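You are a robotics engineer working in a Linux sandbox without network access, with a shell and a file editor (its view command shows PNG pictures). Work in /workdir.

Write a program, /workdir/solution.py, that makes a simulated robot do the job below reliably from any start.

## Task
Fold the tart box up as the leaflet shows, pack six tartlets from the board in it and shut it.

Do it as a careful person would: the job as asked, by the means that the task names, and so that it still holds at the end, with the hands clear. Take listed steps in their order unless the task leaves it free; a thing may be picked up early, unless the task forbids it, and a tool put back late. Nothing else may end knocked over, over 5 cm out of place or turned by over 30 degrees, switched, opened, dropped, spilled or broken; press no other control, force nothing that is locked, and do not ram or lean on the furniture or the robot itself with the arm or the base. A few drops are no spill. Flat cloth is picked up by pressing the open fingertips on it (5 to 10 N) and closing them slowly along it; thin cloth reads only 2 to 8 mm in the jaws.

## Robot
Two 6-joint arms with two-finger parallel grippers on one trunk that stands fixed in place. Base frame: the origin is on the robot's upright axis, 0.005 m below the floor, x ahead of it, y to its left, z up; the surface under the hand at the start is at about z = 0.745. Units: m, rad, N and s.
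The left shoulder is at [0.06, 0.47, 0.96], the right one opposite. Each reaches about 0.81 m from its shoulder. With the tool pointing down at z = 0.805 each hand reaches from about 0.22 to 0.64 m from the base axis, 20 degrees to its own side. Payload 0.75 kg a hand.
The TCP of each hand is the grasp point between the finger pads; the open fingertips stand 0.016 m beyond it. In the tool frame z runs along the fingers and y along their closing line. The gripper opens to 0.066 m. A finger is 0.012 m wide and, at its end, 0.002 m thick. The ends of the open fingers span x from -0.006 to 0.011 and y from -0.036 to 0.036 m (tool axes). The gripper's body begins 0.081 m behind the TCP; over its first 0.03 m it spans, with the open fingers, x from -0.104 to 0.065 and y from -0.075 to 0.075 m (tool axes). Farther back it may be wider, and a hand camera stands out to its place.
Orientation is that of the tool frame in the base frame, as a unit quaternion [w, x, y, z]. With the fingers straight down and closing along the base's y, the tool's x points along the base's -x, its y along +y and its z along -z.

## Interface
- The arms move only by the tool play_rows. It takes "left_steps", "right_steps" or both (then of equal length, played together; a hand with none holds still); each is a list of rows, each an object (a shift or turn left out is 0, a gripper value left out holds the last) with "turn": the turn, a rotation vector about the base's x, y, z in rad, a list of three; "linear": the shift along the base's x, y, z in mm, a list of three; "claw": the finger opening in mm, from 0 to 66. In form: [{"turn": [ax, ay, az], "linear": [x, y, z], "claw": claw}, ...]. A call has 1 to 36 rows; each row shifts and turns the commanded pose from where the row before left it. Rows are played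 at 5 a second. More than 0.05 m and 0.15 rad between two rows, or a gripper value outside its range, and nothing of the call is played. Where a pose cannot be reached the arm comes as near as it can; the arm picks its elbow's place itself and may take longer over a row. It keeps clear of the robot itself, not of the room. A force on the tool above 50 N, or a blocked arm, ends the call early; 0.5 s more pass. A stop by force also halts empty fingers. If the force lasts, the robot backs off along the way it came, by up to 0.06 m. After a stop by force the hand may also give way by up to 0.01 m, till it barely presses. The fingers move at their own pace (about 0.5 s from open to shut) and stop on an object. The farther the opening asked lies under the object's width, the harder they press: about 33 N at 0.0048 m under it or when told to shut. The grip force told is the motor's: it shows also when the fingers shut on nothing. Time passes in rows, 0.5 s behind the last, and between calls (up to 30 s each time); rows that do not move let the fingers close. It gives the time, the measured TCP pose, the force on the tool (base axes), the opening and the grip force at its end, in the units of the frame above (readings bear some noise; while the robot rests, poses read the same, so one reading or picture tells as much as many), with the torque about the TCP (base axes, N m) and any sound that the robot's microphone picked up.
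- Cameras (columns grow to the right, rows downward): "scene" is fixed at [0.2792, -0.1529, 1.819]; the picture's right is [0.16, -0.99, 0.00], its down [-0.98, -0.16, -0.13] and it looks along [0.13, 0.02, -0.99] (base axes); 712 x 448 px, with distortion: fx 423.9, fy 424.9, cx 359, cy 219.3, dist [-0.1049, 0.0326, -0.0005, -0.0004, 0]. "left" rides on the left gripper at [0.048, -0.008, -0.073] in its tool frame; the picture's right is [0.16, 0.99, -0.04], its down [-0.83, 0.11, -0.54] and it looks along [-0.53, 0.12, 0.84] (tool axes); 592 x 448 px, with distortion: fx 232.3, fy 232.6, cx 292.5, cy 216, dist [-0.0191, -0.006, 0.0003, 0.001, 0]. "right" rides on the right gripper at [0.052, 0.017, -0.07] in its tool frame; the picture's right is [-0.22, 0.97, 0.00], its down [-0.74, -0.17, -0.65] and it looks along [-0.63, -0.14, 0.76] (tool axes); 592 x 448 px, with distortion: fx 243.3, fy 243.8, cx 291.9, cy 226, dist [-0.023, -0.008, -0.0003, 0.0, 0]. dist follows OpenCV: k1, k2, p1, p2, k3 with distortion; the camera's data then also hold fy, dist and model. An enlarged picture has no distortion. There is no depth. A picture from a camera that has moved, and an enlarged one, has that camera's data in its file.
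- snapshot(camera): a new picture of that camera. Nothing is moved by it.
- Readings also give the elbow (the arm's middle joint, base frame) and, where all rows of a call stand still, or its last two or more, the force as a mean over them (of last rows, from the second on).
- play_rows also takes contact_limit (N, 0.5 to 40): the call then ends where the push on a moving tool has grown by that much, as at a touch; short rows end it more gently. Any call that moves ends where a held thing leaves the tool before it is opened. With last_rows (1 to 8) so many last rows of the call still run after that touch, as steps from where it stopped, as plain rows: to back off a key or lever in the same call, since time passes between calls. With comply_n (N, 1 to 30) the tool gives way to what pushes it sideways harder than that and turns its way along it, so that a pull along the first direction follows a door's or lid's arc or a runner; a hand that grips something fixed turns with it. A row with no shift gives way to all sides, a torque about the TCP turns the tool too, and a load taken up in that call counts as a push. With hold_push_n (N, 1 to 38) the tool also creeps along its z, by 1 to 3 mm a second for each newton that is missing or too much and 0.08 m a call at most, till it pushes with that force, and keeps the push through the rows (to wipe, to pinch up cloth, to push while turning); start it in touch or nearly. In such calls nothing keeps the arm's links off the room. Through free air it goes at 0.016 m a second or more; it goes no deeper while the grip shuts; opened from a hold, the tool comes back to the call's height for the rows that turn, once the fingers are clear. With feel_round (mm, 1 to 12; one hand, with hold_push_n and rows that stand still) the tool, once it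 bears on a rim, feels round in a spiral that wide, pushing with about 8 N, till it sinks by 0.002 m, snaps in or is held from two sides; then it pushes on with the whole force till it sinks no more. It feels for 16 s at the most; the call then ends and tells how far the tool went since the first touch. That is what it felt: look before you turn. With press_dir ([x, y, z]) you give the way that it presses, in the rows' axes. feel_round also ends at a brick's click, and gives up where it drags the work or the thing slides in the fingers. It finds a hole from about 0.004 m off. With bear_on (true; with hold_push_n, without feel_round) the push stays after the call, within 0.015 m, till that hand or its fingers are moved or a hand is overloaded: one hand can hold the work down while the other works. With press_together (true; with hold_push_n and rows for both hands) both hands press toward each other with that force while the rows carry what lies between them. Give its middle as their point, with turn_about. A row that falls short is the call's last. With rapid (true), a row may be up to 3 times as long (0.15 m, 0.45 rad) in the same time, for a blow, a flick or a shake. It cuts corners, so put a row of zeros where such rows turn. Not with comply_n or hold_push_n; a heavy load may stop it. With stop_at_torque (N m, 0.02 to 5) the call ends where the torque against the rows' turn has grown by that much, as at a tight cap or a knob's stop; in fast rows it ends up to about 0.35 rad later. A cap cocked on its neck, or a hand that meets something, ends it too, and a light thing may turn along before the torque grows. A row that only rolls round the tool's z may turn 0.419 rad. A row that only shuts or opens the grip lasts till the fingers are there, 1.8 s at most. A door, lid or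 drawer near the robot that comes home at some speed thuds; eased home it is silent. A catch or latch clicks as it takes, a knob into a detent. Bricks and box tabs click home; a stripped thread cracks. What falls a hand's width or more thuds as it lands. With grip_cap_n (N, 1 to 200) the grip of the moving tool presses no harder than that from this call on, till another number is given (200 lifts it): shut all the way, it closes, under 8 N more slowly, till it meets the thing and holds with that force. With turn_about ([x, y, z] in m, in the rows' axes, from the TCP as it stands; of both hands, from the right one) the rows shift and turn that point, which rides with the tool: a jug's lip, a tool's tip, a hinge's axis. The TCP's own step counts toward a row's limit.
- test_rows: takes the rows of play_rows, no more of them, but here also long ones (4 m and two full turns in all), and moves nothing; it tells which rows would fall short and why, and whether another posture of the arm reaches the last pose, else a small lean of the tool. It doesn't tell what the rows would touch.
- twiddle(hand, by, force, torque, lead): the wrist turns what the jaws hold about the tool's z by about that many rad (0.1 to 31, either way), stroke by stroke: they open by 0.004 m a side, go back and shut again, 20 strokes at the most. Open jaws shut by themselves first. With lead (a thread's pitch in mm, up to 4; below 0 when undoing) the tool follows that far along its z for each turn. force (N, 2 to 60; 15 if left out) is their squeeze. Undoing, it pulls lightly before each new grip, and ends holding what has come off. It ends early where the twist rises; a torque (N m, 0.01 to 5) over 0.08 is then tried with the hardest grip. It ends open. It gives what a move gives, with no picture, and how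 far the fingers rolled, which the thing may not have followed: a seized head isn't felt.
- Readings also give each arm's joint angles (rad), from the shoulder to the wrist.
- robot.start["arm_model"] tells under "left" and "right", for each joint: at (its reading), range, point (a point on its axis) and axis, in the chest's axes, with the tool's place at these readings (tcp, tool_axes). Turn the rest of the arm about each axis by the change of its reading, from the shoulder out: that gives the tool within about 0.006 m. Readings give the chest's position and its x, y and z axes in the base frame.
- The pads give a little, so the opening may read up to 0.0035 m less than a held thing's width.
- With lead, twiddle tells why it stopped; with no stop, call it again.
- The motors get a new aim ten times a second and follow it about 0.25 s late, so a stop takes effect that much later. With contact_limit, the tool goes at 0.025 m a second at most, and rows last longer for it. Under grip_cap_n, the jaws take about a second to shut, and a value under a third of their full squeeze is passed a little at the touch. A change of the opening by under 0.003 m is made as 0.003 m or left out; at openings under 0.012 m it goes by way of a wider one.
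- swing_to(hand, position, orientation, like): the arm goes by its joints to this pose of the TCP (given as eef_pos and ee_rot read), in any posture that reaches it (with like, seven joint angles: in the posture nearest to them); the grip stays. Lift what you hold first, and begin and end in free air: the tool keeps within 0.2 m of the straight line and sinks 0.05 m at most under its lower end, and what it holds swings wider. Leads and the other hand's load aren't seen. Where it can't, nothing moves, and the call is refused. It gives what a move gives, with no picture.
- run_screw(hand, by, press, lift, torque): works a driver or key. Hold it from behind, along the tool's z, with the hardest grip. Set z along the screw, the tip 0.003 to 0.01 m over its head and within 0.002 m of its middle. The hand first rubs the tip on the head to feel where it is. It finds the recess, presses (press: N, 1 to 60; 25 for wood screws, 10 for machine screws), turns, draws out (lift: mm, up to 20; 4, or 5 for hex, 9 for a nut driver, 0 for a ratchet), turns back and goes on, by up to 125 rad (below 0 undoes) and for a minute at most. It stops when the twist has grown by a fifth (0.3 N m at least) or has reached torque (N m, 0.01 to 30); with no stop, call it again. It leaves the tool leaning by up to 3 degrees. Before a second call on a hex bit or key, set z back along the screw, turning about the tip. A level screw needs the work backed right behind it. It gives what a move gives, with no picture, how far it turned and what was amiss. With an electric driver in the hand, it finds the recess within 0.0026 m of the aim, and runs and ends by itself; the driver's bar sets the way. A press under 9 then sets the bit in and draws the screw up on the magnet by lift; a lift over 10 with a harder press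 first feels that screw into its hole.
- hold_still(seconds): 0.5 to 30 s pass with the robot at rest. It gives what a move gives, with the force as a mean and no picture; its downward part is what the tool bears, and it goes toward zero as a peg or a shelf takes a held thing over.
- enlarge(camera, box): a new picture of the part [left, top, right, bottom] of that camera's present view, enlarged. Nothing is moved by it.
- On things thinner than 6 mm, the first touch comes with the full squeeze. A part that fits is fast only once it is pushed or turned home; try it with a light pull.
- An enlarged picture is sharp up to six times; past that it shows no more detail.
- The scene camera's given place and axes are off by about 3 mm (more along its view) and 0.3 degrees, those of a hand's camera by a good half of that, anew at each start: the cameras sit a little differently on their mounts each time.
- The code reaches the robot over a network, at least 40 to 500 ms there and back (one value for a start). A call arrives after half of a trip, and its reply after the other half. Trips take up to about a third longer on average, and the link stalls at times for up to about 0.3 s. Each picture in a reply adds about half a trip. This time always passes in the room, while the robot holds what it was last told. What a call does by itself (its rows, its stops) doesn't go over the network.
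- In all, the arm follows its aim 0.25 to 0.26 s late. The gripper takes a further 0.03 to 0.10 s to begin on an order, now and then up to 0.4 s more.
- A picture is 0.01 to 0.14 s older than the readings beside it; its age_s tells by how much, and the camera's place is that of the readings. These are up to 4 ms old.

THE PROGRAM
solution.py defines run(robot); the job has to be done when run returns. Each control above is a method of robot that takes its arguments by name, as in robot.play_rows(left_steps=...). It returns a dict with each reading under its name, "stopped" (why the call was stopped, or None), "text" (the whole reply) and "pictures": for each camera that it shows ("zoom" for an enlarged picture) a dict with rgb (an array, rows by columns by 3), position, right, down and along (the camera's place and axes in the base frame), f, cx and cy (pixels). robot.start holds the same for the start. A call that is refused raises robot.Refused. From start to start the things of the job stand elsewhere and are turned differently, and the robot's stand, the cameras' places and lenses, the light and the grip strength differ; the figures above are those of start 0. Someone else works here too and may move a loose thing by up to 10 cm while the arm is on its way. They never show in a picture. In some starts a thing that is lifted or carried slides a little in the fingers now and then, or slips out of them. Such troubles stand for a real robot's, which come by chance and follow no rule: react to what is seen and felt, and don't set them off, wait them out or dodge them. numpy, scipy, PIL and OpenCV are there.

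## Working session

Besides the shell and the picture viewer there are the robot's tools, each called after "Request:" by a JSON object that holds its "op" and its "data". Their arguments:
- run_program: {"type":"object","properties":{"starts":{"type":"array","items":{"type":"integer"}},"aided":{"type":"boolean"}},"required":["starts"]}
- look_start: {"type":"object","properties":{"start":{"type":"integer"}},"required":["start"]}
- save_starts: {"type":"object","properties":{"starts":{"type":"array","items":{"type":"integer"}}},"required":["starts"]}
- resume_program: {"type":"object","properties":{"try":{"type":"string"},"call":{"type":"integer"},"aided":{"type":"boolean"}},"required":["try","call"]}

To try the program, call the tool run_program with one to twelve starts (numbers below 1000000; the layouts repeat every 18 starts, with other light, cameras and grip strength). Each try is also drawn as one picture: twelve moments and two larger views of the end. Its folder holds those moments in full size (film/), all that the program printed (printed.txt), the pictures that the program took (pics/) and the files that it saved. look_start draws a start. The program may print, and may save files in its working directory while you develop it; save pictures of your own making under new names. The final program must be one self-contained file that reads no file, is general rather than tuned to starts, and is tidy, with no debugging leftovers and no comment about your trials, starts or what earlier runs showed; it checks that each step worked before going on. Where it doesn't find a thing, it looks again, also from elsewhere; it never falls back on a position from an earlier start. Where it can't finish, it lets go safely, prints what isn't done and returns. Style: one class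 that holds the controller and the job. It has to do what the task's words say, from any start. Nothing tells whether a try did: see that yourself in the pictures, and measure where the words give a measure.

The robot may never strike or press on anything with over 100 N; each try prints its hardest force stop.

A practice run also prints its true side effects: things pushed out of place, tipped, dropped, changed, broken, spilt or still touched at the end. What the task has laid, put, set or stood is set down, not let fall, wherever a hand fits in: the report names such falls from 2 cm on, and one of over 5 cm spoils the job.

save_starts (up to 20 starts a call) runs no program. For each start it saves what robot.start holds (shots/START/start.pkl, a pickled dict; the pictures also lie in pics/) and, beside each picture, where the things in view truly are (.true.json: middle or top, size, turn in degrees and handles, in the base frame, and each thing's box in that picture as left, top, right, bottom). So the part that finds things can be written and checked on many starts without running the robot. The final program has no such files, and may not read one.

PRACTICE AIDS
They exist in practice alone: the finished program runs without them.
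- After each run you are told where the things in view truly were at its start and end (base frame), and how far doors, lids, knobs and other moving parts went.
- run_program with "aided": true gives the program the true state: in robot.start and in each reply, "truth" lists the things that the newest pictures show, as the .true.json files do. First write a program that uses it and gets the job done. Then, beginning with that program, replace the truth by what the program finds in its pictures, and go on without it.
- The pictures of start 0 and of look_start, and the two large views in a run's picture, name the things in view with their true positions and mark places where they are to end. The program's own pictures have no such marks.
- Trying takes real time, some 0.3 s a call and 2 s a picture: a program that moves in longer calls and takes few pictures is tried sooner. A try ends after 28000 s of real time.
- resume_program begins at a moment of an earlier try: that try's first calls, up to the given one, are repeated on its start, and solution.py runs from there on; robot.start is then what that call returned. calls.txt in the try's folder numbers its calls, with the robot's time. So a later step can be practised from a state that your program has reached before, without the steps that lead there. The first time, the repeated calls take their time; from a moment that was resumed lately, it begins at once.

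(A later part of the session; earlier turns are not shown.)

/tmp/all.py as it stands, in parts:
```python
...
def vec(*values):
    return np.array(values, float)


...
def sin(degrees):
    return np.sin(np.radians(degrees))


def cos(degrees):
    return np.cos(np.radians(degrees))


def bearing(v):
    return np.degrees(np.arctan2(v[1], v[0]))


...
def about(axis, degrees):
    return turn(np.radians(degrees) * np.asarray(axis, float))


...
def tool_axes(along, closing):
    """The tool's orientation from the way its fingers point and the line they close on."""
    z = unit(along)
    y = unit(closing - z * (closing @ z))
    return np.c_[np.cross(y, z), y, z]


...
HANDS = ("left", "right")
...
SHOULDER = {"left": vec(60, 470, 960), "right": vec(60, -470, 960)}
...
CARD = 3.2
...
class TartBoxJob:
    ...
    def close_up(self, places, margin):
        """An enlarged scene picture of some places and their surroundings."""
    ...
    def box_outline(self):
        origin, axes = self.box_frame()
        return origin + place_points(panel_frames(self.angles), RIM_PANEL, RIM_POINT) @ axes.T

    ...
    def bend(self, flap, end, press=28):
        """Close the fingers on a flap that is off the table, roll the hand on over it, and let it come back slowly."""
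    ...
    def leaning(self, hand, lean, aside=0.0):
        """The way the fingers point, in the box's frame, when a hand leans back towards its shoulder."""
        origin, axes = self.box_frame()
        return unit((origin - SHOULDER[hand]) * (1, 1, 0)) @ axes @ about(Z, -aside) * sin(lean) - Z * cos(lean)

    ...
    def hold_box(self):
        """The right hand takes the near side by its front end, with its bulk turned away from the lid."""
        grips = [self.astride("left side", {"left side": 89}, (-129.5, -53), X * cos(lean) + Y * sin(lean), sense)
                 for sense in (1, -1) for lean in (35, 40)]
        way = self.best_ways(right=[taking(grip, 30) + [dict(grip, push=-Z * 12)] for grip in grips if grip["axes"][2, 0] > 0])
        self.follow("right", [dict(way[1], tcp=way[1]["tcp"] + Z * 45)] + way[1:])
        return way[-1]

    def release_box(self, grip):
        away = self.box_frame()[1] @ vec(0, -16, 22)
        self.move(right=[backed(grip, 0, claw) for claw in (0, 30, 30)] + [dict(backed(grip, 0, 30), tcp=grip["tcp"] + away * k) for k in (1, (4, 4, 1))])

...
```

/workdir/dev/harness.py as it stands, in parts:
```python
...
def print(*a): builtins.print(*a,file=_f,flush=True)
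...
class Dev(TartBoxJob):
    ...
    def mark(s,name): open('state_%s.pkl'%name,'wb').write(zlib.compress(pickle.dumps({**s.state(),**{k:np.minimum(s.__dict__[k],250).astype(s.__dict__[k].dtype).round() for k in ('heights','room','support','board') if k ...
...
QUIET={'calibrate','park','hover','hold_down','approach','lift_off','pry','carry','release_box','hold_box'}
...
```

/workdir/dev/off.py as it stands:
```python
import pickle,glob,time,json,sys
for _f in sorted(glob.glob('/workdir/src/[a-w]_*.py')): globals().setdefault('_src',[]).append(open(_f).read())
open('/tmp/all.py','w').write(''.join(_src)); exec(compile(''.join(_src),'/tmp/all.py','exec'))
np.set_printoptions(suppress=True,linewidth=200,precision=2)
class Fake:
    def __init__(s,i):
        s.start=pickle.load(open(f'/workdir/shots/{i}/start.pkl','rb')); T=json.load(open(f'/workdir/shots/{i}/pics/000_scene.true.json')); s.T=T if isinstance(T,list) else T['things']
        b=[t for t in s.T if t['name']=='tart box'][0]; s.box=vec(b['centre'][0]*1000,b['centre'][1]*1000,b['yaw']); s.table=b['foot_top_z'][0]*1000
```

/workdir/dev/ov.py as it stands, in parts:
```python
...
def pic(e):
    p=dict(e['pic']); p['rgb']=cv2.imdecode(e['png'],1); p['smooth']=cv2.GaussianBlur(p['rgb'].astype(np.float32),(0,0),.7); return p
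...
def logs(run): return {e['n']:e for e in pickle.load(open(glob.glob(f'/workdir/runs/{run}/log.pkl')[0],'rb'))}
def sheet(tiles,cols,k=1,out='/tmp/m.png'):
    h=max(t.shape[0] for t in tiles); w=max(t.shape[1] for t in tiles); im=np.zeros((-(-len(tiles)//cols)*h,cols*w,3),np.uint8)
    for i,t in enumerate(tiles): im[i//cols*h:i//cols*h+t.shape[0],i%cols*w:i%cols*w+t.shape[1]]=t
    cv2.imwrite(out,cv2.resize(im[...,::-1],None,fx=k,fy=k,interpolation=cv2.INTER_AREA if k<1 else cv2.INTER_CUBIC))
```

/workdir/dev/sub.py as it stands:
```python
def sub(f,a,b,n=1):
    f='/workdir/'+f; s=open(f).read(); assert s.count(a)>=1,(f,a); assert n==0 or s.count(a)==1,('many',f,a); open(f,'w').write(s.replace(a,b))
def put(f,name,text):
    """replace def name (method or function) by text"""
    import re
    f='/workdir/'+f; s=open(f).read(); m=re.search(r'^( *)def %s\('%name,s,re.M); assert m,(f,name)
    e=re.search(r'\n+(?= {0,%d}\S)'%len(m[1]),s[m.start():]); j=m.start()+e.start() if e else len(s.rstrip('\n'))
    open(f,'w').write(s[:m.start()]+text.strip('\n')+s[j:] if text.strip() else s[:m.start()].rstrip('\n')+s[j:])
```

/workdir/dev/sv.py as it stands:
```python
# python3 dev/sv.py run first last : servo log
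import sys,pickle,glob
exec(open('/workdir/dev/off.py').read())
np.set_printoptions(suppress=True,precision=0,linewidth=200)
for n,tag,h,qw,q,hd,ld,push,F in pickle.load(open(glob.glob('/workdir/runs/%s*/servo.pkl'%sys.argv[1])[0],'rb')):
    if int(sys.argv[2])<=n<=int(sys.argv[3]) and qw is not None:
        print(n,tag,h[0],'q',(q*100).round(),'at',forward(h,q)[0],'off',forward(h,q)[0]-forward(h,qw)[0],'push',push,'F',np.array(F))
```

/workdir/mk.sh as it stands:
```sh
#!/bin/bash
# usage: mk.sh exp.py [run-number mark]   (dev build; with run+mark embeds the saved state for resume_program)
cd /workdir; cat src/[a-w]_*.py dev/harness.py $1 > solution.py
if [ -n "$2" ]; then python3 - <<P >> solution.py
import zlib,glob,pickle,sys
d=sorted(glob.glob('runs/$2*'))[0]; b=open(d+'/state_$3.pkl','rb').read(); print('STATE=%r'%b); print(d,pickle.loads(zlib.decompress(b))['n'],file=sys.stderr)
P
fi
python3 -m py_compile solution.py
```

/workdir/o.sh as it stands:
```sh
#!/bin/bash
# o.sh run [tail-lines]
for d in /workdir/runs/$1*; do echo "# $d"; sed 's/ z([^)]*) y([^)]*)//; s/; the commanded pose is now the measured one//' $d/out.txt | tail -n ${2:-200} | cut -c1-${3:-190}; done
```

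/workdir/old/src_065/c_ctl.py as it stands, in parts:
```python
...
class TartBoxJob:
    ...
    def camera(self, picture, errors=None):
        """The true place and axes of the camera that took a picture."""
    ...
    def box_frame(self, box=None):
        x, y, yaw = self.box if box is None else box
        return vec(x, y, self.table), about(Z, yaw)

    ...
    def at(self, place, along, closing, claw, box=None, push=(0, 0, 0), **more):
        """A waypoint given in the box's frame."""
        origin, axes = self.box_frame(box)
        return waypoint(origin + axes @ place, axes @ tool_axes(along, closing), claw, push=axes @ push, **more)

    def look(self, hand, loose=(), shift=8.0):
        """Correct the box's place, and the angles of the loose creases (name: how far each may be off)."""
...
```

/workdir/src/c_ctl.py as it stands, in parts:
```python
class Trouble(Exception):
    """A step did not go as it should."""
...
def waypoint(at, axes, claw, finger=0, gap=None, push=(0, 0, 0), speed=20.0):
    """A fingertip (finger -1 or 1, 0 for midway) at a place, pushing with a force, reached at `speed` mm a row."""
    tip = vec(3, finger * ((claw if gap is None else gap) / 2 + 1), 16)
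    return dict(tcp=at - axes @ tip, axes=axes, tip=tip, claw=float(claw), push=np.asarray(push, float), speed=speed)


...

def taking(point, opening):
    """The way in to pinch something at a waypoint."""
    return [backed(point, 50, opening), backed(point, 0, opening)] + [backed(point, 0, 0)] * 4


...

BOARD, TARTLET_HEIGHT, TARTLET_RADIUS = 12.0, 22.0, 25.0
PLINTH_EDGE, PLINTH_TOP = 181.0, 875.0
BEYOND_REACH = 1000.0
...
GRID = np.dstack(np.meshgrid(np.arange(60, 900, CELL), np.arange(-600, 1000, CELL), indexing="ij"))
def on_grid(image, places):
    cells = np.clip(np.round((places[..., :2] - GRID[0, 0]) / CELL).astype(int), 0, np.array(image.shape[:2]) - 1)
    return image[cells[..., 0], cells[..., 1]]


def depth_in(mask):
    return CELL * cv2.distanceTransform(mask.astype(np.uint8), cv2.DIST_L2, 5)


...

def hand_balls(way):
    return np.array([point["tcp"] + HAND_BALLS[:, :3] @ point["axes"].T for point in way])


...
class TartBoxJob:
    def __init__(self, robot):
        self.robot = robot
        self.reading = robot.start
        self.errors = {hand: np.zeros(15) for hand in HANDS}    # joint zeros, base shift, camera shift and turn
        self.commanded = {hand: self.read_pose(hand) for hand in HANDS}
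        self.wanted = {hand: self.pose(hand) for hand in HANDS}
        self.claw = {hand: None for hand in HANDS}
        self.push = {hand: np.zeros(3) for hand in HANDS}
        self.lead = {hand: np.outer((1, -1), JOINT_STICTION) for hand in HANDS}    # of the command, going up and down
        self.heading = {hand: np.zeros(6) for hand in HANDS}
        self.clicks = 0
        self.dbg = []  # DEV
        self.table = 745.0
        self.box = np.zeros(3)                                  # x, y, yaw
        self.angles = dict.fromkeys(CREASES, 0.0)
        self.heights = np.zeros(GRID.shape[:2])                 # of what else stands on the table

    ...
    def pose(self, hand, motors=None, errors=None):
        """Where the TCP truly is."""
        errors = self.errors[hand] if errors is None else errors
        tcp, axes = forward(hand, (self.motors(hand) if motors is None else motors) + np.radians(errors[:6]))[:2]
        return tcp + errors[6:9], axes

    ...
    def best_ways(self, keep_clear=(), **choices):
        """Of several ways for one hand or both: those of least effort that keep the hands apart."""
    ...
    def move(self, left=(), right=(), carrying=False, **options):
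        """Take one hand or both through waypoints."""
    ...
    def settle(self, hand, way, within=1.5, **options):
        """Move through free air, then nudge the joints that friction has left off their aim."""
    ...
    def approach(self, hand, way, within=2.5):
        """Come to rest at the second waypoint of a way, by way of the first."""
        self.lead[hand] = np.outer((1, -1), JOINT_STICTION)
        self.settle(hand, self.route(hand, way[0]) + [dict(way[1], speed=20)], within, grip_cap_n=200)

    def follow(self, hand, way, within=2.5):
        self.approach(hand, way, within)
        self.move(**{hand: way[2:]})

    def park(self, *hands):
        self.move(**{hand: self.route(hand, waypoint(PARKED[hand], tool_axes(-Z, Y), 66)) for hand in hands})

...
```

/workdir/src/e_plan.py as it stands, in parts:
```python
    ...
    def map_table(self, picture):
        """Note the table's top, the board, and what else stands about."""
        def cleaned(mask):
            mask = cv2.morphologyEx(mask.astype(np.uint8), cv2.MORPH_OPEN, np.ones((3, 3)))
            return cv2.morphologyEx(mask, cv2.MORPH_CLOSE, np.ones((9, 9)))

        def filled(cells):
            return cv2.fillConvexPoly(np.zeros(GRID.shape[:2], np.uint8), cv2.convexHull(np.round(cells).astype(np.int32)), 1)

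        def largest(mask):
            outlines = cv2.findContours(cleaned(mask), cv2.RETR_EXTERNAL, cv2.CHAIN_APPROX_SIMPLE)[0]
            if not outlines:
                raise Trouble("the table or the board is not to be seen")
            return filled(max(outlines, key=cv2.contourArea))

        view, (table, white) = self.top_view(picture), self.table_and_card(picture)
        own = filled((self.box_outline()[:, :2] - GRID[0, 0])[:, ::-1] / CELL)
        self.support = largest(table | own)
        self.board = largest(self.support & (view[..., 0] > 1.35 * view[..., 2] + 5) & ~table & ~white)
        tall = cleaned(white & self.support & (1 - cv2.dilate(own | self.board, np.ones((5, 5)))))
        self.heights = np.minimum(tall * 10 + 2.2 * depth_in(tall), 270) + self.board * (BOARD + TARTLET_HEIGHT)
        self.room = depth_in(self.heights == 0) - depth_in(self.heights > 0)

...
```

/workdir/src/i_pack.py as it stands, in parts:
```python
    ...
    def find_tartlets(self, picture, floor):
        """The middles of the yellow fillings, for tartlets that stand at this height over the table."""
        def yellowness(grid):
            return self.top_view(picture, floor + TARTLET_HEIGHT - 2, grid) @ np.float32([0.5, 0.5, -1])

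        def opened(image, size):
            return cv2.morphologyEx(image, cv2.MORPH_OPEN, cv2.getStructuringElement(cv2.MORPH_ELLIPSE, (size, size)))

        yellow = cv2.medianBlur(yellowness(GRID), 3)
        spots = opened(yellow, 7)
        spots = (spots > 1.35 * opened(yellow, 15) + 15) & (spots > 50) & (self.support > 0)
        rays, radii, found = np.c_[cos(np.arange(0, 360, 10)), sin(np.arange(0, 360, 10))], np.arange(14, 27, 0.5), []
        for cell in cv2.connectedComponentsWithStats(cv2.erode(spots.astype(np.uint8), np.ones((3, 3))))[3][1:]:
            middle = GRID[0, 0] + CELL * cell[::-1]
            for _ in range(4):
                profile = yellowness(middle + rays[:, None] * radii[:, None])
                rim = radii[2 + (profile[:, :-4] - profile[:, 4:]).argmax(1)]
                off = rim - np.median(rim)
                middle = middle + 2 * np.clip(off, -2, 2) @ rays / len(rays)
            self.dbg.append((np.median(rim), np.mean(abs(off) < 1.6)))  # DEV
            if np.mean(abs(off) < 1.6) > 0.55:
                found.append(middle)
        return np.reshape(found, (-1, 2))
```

```bash
cd /workdir
python3 - <<'E'
exec(open('dev/sub.py').read())
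f='src/i_pack.py'
sub(f,'''            self.dbg.append((np.median(rim), np.mean(abs(off) < 1.6)))  # DEV
            if np.mean(abs(off) < 1.6) > 0.55:''','''            if np.mean(abs(rim - FILLING_RADIUS) < 2) > 0.6:''')
sub('src/c_ctl.py','        self.dbg = []  # DEV\n','')
sub('src/c_ctl.py','BOARD, TARTLET_HEIGHT, TARTLET_RADIUS = 12.0, 22.0, 25.0\n','''BOARD, TARTLET_HEIGHT, TARTLET_RADIUS, FILLING_RADIUS = 12.0, 22.0, 25.0, 20.5
SEATS = np.array([(x, y, CARD) for x in (0, 56, -56) for y in (-31, 33)])
''')
sub('src/c_ctl.py','''def hand_balls(way):''','''def finger_room(point, posts):
    """How far the fingers are from upright posts (x, y, top, radius)."""
    skin = np.array([(3 + (5.5 + 0.39 * up) * across, side * (point["claw"] / 2 + 2 + 0.36 * up), 16 - up)
                     for up in (0, 7, 14, 26, 38, 50) for across in (-1, 0, 1) for side in (-1, 1)])
    away = (point["tcp"] + skin @ point["axes"].T)[:, None] - posts[:, :3]
    return np.maximum(np.linalg.norm(away[..., :2], axis=2) - posts[:, 3], away[..., 2]).min()


def hand_balls(way):''')
sub('src/c_ctl.py','''def taking(point, opening):''','''def shifted(point, by, **changes):
    return dict(point, tcp=point["tcp"] + by, **changes)


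def taking(point, opening):''')
sub('src/e_plan.py','& ~table & ~white)','& ~table & ~white & (1 - own))')
open(f,'a').write('''
    def see_tartlets(self):
        """Where the tartlets stand: x, y and the height of their foot over the table."""
        whole = self.picture("scene")
        self.look()
        self.map_table(whole)
        places = np.r_[self.find_tartlets(whole, BOARD), GRID[self.board > 0], [self.box[:2]]]
        picture = self.close_up(np.c_[places, np.full(len(places), self.table)], 50)
        places, eye = self.find_tartlets(picture, BOARD), self.camera(picture)[0]
        floor = np.where(self.in_box(places), CARD, BOARD * on_grid(self.board, places))
        return np.c_[places + (places - eye[:2]) * ((BOARD - floor) / (eye[2] - self.table))[:, None], floor]

    def in_box(self, places):
        return (abs((places[:, :2] - self.box[:2]) @ self.box_frame()[1][:2, :2]) < (96, 86)).all(1)

    def on_tartlet(self, place, yaw, lean, claw):
        """The fingers on both sides of a tartlet, the hand leaning about the line they close on."""
        axes = about(Z, yaw) @ about(Y, lean) @ tool_axes(-Z, Y)
        return waypoint(place + Z * (self.table + 16) + axes[:, 2] * 8.5, axes, claw, speed=12)

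    def plan_transfer(self, tartlets, movable, goal, yaws):
        """The hand, the tartlet and the way of least effort to bring one of the movable tartlets to the goal."""
        def cost(hand, place, yaw, lean, claw):
            point = self.on_tartlet(place, yaw, lean, claw)
            effort = self.effort(hand, [shifted(point, Z * (64 - place[2])), point])
            others = posts[np.linalg.norm(posts[:, :2] - place[:2], axis=1) > 1]
            return effort if effort > 100 else effort + np.interp(finger_room(point, others), (-20, -2, 3, 10), (600, 60, 15, 0))

        rim = self.box_outline()
        posts = np.r_[np.c_[tartlets + Z * (self.table + TARTLET_HEIGHT), np.full(len(tartlets), TARTLET_RADIUS)], np.c_[rim, np.ones(len(rim))]]
        endings = sorted((cost(hand, goal, yaw, lean, 55), hand, yaw, lean) for hand in HANDS for yaw in yaws for lean in range(-36, 37, 9))
        plans = []
        for end_cost, hand, yaw, lean in endings:
            if end_cost < min([200] + [plan[0] for plan in plans]):
                plans += [(end_cost + cost(hand, tartlets[k], yaw + twist, lean, 66) + abs(twist) / 20, hand, k, yaw, twist, lean)
                          for k in np.flatnonzero(movable) for twist in range(-165, 166, 15)]
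        for total, hand, k, yaw, twist, lean in sorted(plans)[:200]:
            stations = np.linspace((*tartlets[k, :2], 64, yaw + twist), (*goal[:2], 64, yaw), 6)
            way = [self.on_tartlet(station[:3], station[3], lean, 0) for station in np.r_[[(*tartlets[k], yaw + twist)], stations, [(*goal, yaw)]]]
            if total < 250 and self.effort(hand, way) < 100:
                print("transfer", hand, round(total), tartlets[k], round(yaw), twist, lean)  # DEV
                return hand, tartlets[k], way
        return None

    def tartlet_offset(self, hand, place):
        """How far from a place the hand's camera sees a tartlet, or None."""
        offsets = self.find_tartlets(self.picture(hand), place[2]) - place[:2]
        near = [np.r_[offset, 0] for offset in offsets if np.linalg.norm(offset) < 16]
        print("offset", near)  # DEV
        return near[0] if near else None

    def transfer(self, hand, tartlet, way, aside=np.zeros(3)):
        """Carry a tartlet along a way, low and lightly held. It comes down `aside` of its goal and is then slid there."""
        self.approach(hand, [dict(way[1], claw=66)] * 2)
        offset = self.tartlet_offset(hand, tartlet)
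        if offset is None:
            return
        grasp = shifted(way[0], offset, claw=66)
        self.settle(hand, [shifted(grasp, Z * 20)])
        self.settle(hand, [grasp])
        self.move(**{hand: [dict(grasp, claw=0)] * 10}, grip_cap_n=4)
        self.settle(hand, [shifted(way[1], offset)] + way[2:-2] + [shifted(way[-2], aside)])
        if self.gap(hand) < 35:
            return
        in_hand = (tartlet + Z * self.table - way[0]["tcp"]) @ way[0]["axes"]
        tcp, axes = self.pose(hand)
        slid = self.tartlet_offset(hand, tcp + axes @ in_hand - Z * self.table)
        down = shifted(way[-1], Z - (0 if slid is None else slid))
        self.settle(hand, [shifted(down, aside + Z * 27)])
        self.settle(hand, [shifted(down, aside + Z * 4), shifted(down, Z * 3, speed=4)])
        released = dict(down, claw=self.gap(hand) + 8, speed=4)
        self.move(**{hand: [dict(down, speed=2)] + [released] * 4 + [shifted(released, Z * 16), shifted(released, Z * 60, speed=15)]})

    def pack(self):
        for _ in range(24):
            tartlets = self.see_tartlets()
            origin, axes = self.box_frame()
            seats = origin * (1, 1, 0) + SEATS @ axes.T
            print("tarts", ((tartlets - origin) @ axes)[self.in_box(tartlets), :2].round().tolist(), len(tartlets))  # DEV
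            apart = np.linalg.norm(tartlets[:, None] - seats, axis=2)
            free, loose = (apart > 14).all(0), (apart > 14).all(1)
            if not free.any():
                return
            seat = free.argmax()
            plan = self.plan_transfer(tartlets, loose, seats[seat], self.box[2] + vec(0, 180))
            if plan:
                self.transfer(*plan, axes @ X * 6 * np.sign(SEATS[seat, 0]))
            else:
                spots = GRID[depth_in(self.board) > 34]
                spots = spots[(np.linalg.norm(spots[:, None] - tartlets[:, :2], axis=2) > 66).all(1)]
                spot = spots[np.linalg.norm(spots - SHOULDER["left"][:2], axis=1).argmin()]
                plan = self.plan_transfer(tartlets, loose, np.r_[spot, BOARD], range(0, 360, 30))
                if not plan:
                    raise Trouble("a tartlet is out of reach")
                self.transfer(*plan)
            self.park(plan[0])
        raise Trouble("the tartlets are not all in the box")
''')
open('src/j_shut.py','w').write('''
    # ---- Shutting

    def shut_lid(self):
        def behind(back_off, height, above, force, sense, aside):
            """The lower finger behind the back wall, the upper one on the lid when that is `above` degrees from shut."""
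            span = vec(3 + 55 * cos(above) - 2 * sin(above), 48.6 + 55 * sin(above) + 2 * cos(above) - 35)
            lean, gap = bearing(span), np.interp(back_off, (80, 150), (min(np.hypot(*span) - 2, 66), 24))
            return self.at(vec(0, 89.5 + back_off, height), (-Y * sin(lean) - Z * cos(lean)) * cos(aside) + X * sin(aside),
                           (Y * cos(lean) - Z * sin(lean)) * sense, gap, finger=sense, speed=10, push=-vec(0, sin(above), cos(above)) * force)

        def tuck(y, z, push, lean, sense):
            return self.at(vec(-10, y, z), self.leaning("right", lean), X * sense, 0, speed=6, push=Y * push)

        grip = self.hold_box()
        self.look()
        steps = [(*place, 35, 0) for place in ((290, 60), (250, 30), (150, 50), (130, 54), (110, 58), (90, 62), (70, 60), (42, 57), (20, 49))]
        steps += [(0, 35, above, force) for above, force in ((35, 4), (27, 4), (19, 4), (14, 6), (9, 9), (4, 10), (0, 10), (0, 0))]
        steps += [(8, 42, 0, 0), (15, 90, 0, 0)]
        way = self.best_ways(left=[[behind(*step, sense, aside) for step in steps] for sense in (1, -1) for aside in (0, 15)])
        self.follow("left", way[:10], within=3)
        self.release_box(grip)
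        self.move(way[10:12])
        steps = [(-150, 110, 0), (-100, 97, 0), (-86, 80, 2), (-77, 75, 4), (-72, 70, 5), (-73, 56, 4), (-105, 70, 0)]
        push = self.best_ways(right=[[tuck(*step, lean, sense) for step in steps] for lean in (28, 35, 42) for sense in (1, -1)])
        self.follow("right", push[:-1], within=3)
        self.move(way[12:15])
        self.move(right=push[-1:])
        self.move(way[15:])
        self.angles.update({"back wall": 90, "lid": 90, "lid flap": 90})
        self.park(*HANDS)
        self.look({"lid": 5})
''')
E
cat > dev/x2.py <<'E'
def exp(g):
    QUIET.add('transfer'); SPLIT.update(shut_lid=2)
    g.pack(); g.mark('packed'); g.shut_lid()
E
./mk.sh dev/x2.py 087_start1 near
```

```text
runs/087_start1 300
```

Request:
{"op": "resume_program", "data": {"try": "087_start1", "call": 300, "aided": true}}

```text
start 1: the program ran to its end; ended at 970 s after 137 calls; force stops 0; side effects: tartlet broken; tartlet broken; tartlet was dropped, not set down; tartlet was dropped, not set down; tartlet was dropped, not set down; tartlet was dropped, not set down; picture: runs/088_start1/film.png
truly, at the start (base frame, m): tart box middle [0.391, 0.235, 0.742], turned 10.0 degrees; tartlet middle [0.488, -0.198, 0.763], turned -54.0 degrees; tart box inside top [0.391, 0.237, 0.743], turned 10.0 degrees; tartlet middle [0.394, -0.262, 0.763], turned 91.0 degrees; tartlet middle [0.463, -0.292, 0.763], turned -55.0 degrees; tartlet middle [0.383, -0.202, 0.763], turned 24.0 degrees; tartlet middle [0.312, -0.253, 0.763], turned -78.0 degrees; tartlet middle [0.317, -0.185, 0.763], turned 72.0 degrees; tart box inner wall middle [0.419, 0.074, 0.742], turned to 0.0 degrees (shut 90.0, open 0.0); tart box wall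 top middle [0.415, 0.1, 0.742], turned to -0.0 degrees (shut 90.0, open 0.0); tart box left front ear middle [0.292, 0.104, 0.742], turned to -0.0 degrees (shut 90.0, open 0.0); tart box front wall middle [0.41, 0.126, 0.742], turned to -0.0 degrees (shut 90.0, open 0.0); tart box left side middle [0.273, 0.215, 0.742], turned to 0.0 degrees (shut 90.0, open 0.0); tart box right front ear middle [0.529, 0.145, 0.742], turned to -0.0 degrees (shut 90.0, open 0.0); board middle [0.388, -0.228, 0.746], turned 83.0 degrees; tart box right side middle [0.51, 0.256, 0.742], turned to 0.0 degrees (shut 90.0, open 0.0)
truly, at the end (base frame, m): tart box middle [0.401, -0.025, 0.742], turned 2.0 degrees; tartlet middle [0.414, -0.023, 0.752], turned 72.0 degrees; tart box inside top [0.401, -0.024, 0.743], turned 2.0 degrees; tartlet middle [0.347, -0.081, 0.752], turned -67.0 degrees; tartlet middle [0.467, -0.036, 0.754], turned 3.0 degrees; tartlet middle [0.447, -0.16, 0.776], turned 74.0 degrees; tartlet middle [0.472, -0.036, 0.776], turned 10.0 degrees; tartlet middle [0.434, -0.073, 0.754], turned -74.0 degrees; board middle [0.388, -0.228, 0.746], turned 83.0 degrees
truly, parts that move: tart box inner wall turns from 90 (shut) to 0 (open) degrees: 0 at the start, 0 to 95.1 on the way, 95 at the end; tart box wall top turns from 90 (shut) to 0 (open) degrees: -0 at the start, -0 to 84.1 on the way, 84.1 at the end; tart box left front ear turns from 90 (shut) to 0 (open) degrees: -0 at the start, -0 to 89.6 on the way, 89.6 at the end; tart box front wall turns from 90 (shut) to 0 (open) degrees: -0 at the start, -0 to 89.4 on the way, 89.4 at the end; tart box left side turns from 90 (shut) to 0 (open) degrees: 0 at the start, 0 to 89 on the way, 88.9 at the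 end; tart box right front ear turns from 90 (shut) to 0 (open) degrees: -0 at the start, -0 to -0 on the way, -0 at the end; tart box right side turns from 90 (shut) to 0 (open) degrees: 0 at the start, 0 to 89.2 on the way, 88.8 at the end; tart box lid flap turns from 90 (shut) to 0 (open) degrees: 0 at the start, 0 to 150.8 on the way, 66.9 at the end
```

```bash
cd /workdir && ./o.sh 088 90 150
```

```text
# /workdir/runs/088_start1
303 look (-0 0 0)  373/53 
tarts [] 6
transfer right 18 [ 464.6 -298.1   12. ] 0 0 0
offset [array([-0.5,  3. ,  0. ])]
offset []
321 look (1 -0 0)  372/55 
tarts [] 5
transfer right 18 [ 491.  -203.7   12. ] 1 0 0
offset [array([0.3, 2.4, 0. ])]
offset []
345 look (2 3 -0)  380/46 
tarts [] 4
transfer right 20 [ 312.8 -258.5   12. ] 1 45 0
offset [array([0.3, 0.6, 0. ])]
offset []
364 look (4 -0 1)  375/52 box=(2 2 -0)
tarts [] 3
transfer right 18 [ 317.8 -190.1   12. ] 1 0 0
offset [array([0.2, 1.5, 0. ])]
offset []
  !! ['heard: thud']
386 look (0 -3 0)  376/50 box=(2 2 0)
tarts [] 2
transfer right 20 [ 395.7 -267.9   12. ] 1 60 0
offset [array([0.1, 0.7, 0. ])]
offset []
  !! ['heard: thud']
408 look (2 -1 0)  375/50 
tarts [[73.0, -27.0]] 2
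transfer right 18 [ 384.5 -207.3   12. ] 2 0 0
offset [array([-0.2,  1.8,  0. ])]
offset []
436 look (2 -0 0)  370/55 box=(2 2 -0)
tarts [] 0
TROUBLE a tartlet is out of reach ['run', 'exp', 'pack']
== mark end 437 t=969
```

```bash
cd /workdir && python3 - <<'E'
exec(open('/workdir/dev/ov.py').read())
L=list(logs('088*').values()); print([(e['n'],e['pic']['camera']) for e in L[:12]])
sheet([pic(L[i])['rgb'] for i in (4,5,8,10)],2,1)
print([(t['centre'],t.get('size')) for t in L[8]['state']['tarts']])
E
python3 dev/sv.py 088 305 320
```

```text
[(301, 'scene'), (302, 'scene'), (303, 'scene'), (304, 'scene'), (306, 'right'), (315, 'right'), (320, 'scene'), (321, 'scene'), (322, 'scene'), (325, 'right'), (334, 'right'), (344, 'scene')]
[([0.402, -0.037, 0.754], [0.05, 0.05, 0.022]), ([0.394, -0.262, 0.763], [0.05, 0.05, 0.022]), ([0.488, -0.198, 0.763], [0.05, 0.05, 0.022]), ([0.383, -0.202, 0.763], [0.05, 0.05, 0.022]), ([0.312, -0.253, 0.763], [0.05, 0.05, 0.022]), ([0.317, -0.185, 0.763], [0.05, 0.05, 0.022])]
305 approach r q [ 41.  48. 169.   2.  95.  37.] at [ 466. -293.  830.] off [1. 1. 1.] push [0. 0. 0.] F [0. 0. 2.]
307 transfer r q [ 41.  54. 171.   2.  87.  37.] at [ 466. -291.  797.] off [2. 0. 0.] push [0. 0. 0.] F [1. 1. 2.]
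308 transfer r q [ 41.  54. 171.   1.  88.  40.] at [ 465. -291.  797.] off [1. 0. 0.] push [0. 0. 0.] F [ 4.  1. -0.]
309 transfer r q [ 41.  59. 171.   1.  83.  40.] at [ 465. -291.  776.] off [ 0.  0. -1.] push [0. 0. 0.] F [ 0. -0.  2.]
310 transfer r q [ 41.  59. 172.   1.  83.  40.] at [ 463. -291.  775.] off [-1.  0. -2.] push [0. 0. 0.] F [1. 0. 2.]
311 transfer r q [ 89.  75. 118.   1. 119.  88.] at [394. -55. 831.] off [3. 2. 2.] push [0. 0. 0.] F [-4. -6.  0.]
312 transfer r q [ 89.  75. 120.   2. 117.  86.] at [391. -56. 827.] off [ 0.  1. -3.] push [0. 0. 0.] F [ 6.  8. -2.]
313 transfer r q [ 89.  75. 120.   2. 117.  86.] at [391. -56. 827.] off [ 0.  1. -2.] push [0. 0. 0.] F [ 6.  8. -2.]
314 transfer r q [ 89.  75. 120.   2. 118.  87.] at [390. -57. 829.] off [ 0. -0. -0.] push [0. 0. 0.] F [ 4.  4. -3.]
316 transfer r q [ 89.  80. 122.   1. 111.  88.] at [390. -57. 796.] off [-0. -1. -1.] push [0. 0. 0.] F [1. 3. 2.]
317 transfer r q [ 89.  84. 123.   1. 106.  88.] at [390. -58. 772.] off [-0. -1.  0.] push [0. 0. 0.] F [0. 0. 1.]
318 transfer r q [ 89.  74. 120.   1. 118.  88.] at [392. -57. 830.] off [ 2. -0.  1.] push [0. 0. 0.] F [-0. -0. -4.]
319 park r q [-24. -52. 222.   2. 141. -26.] at [ 261. -516. 1010.] off [1. 1. 4.] push [0. 0. 0.] F [ 3. -0.  2.]
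```

View /tmp/m.png

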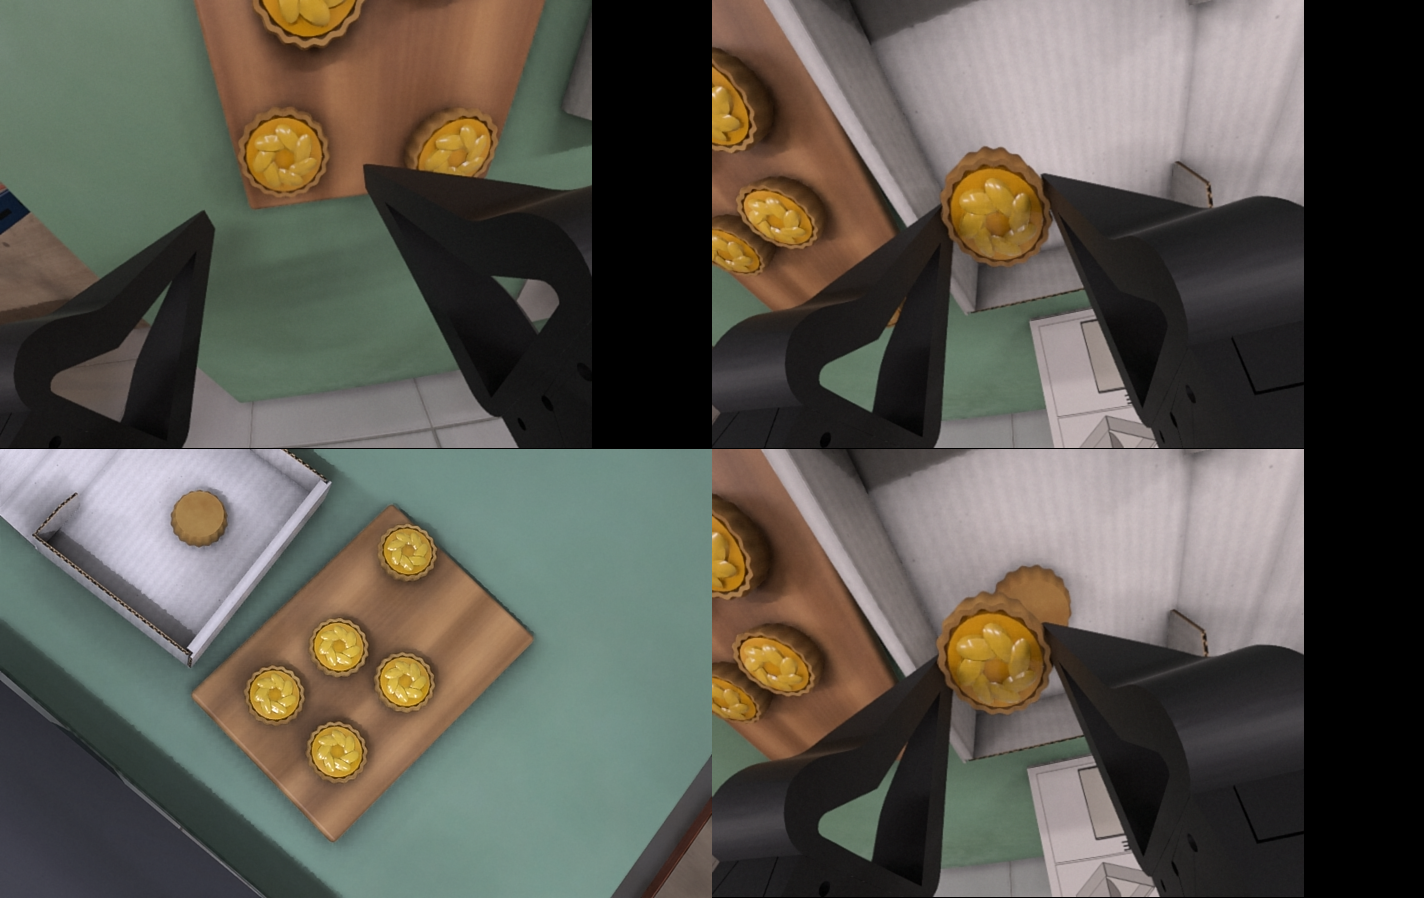

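```bash
cd /workdir && ls src dev && wc -l src/*
```

```text
dev:
dry.py
e1.py
e2.py
e3.py
e4.py
e5.py
e6.py
f1.py
harness.py
lay.py
lib0.py
lib1.py
lib2.py
maps.py
off.py
ov.py
plan_plot.py
sub.py
sv.py
sysid.py
t_cal.py
vis0.py
x1.py
x2.py
x3.py
x4.py
x5.py

src:
a_head.py
b_vis.py
c_ctl.py
d_see.py
e_plan.py
f_flap.py
g_front.py
h_back.py
i_pack.py
j_shut.py
  156 src/a_head.py
  122 src/b_vis.py
  322 src/c_ctl.py
  154 src/d_see.py
   65 src/e_plan.py
  151 src/f_flap.py
  149 src/g_front.py
   72 src/h_back.py
  122 src/i_pack.py
   32 src/j_shut.py
 1345 total
```

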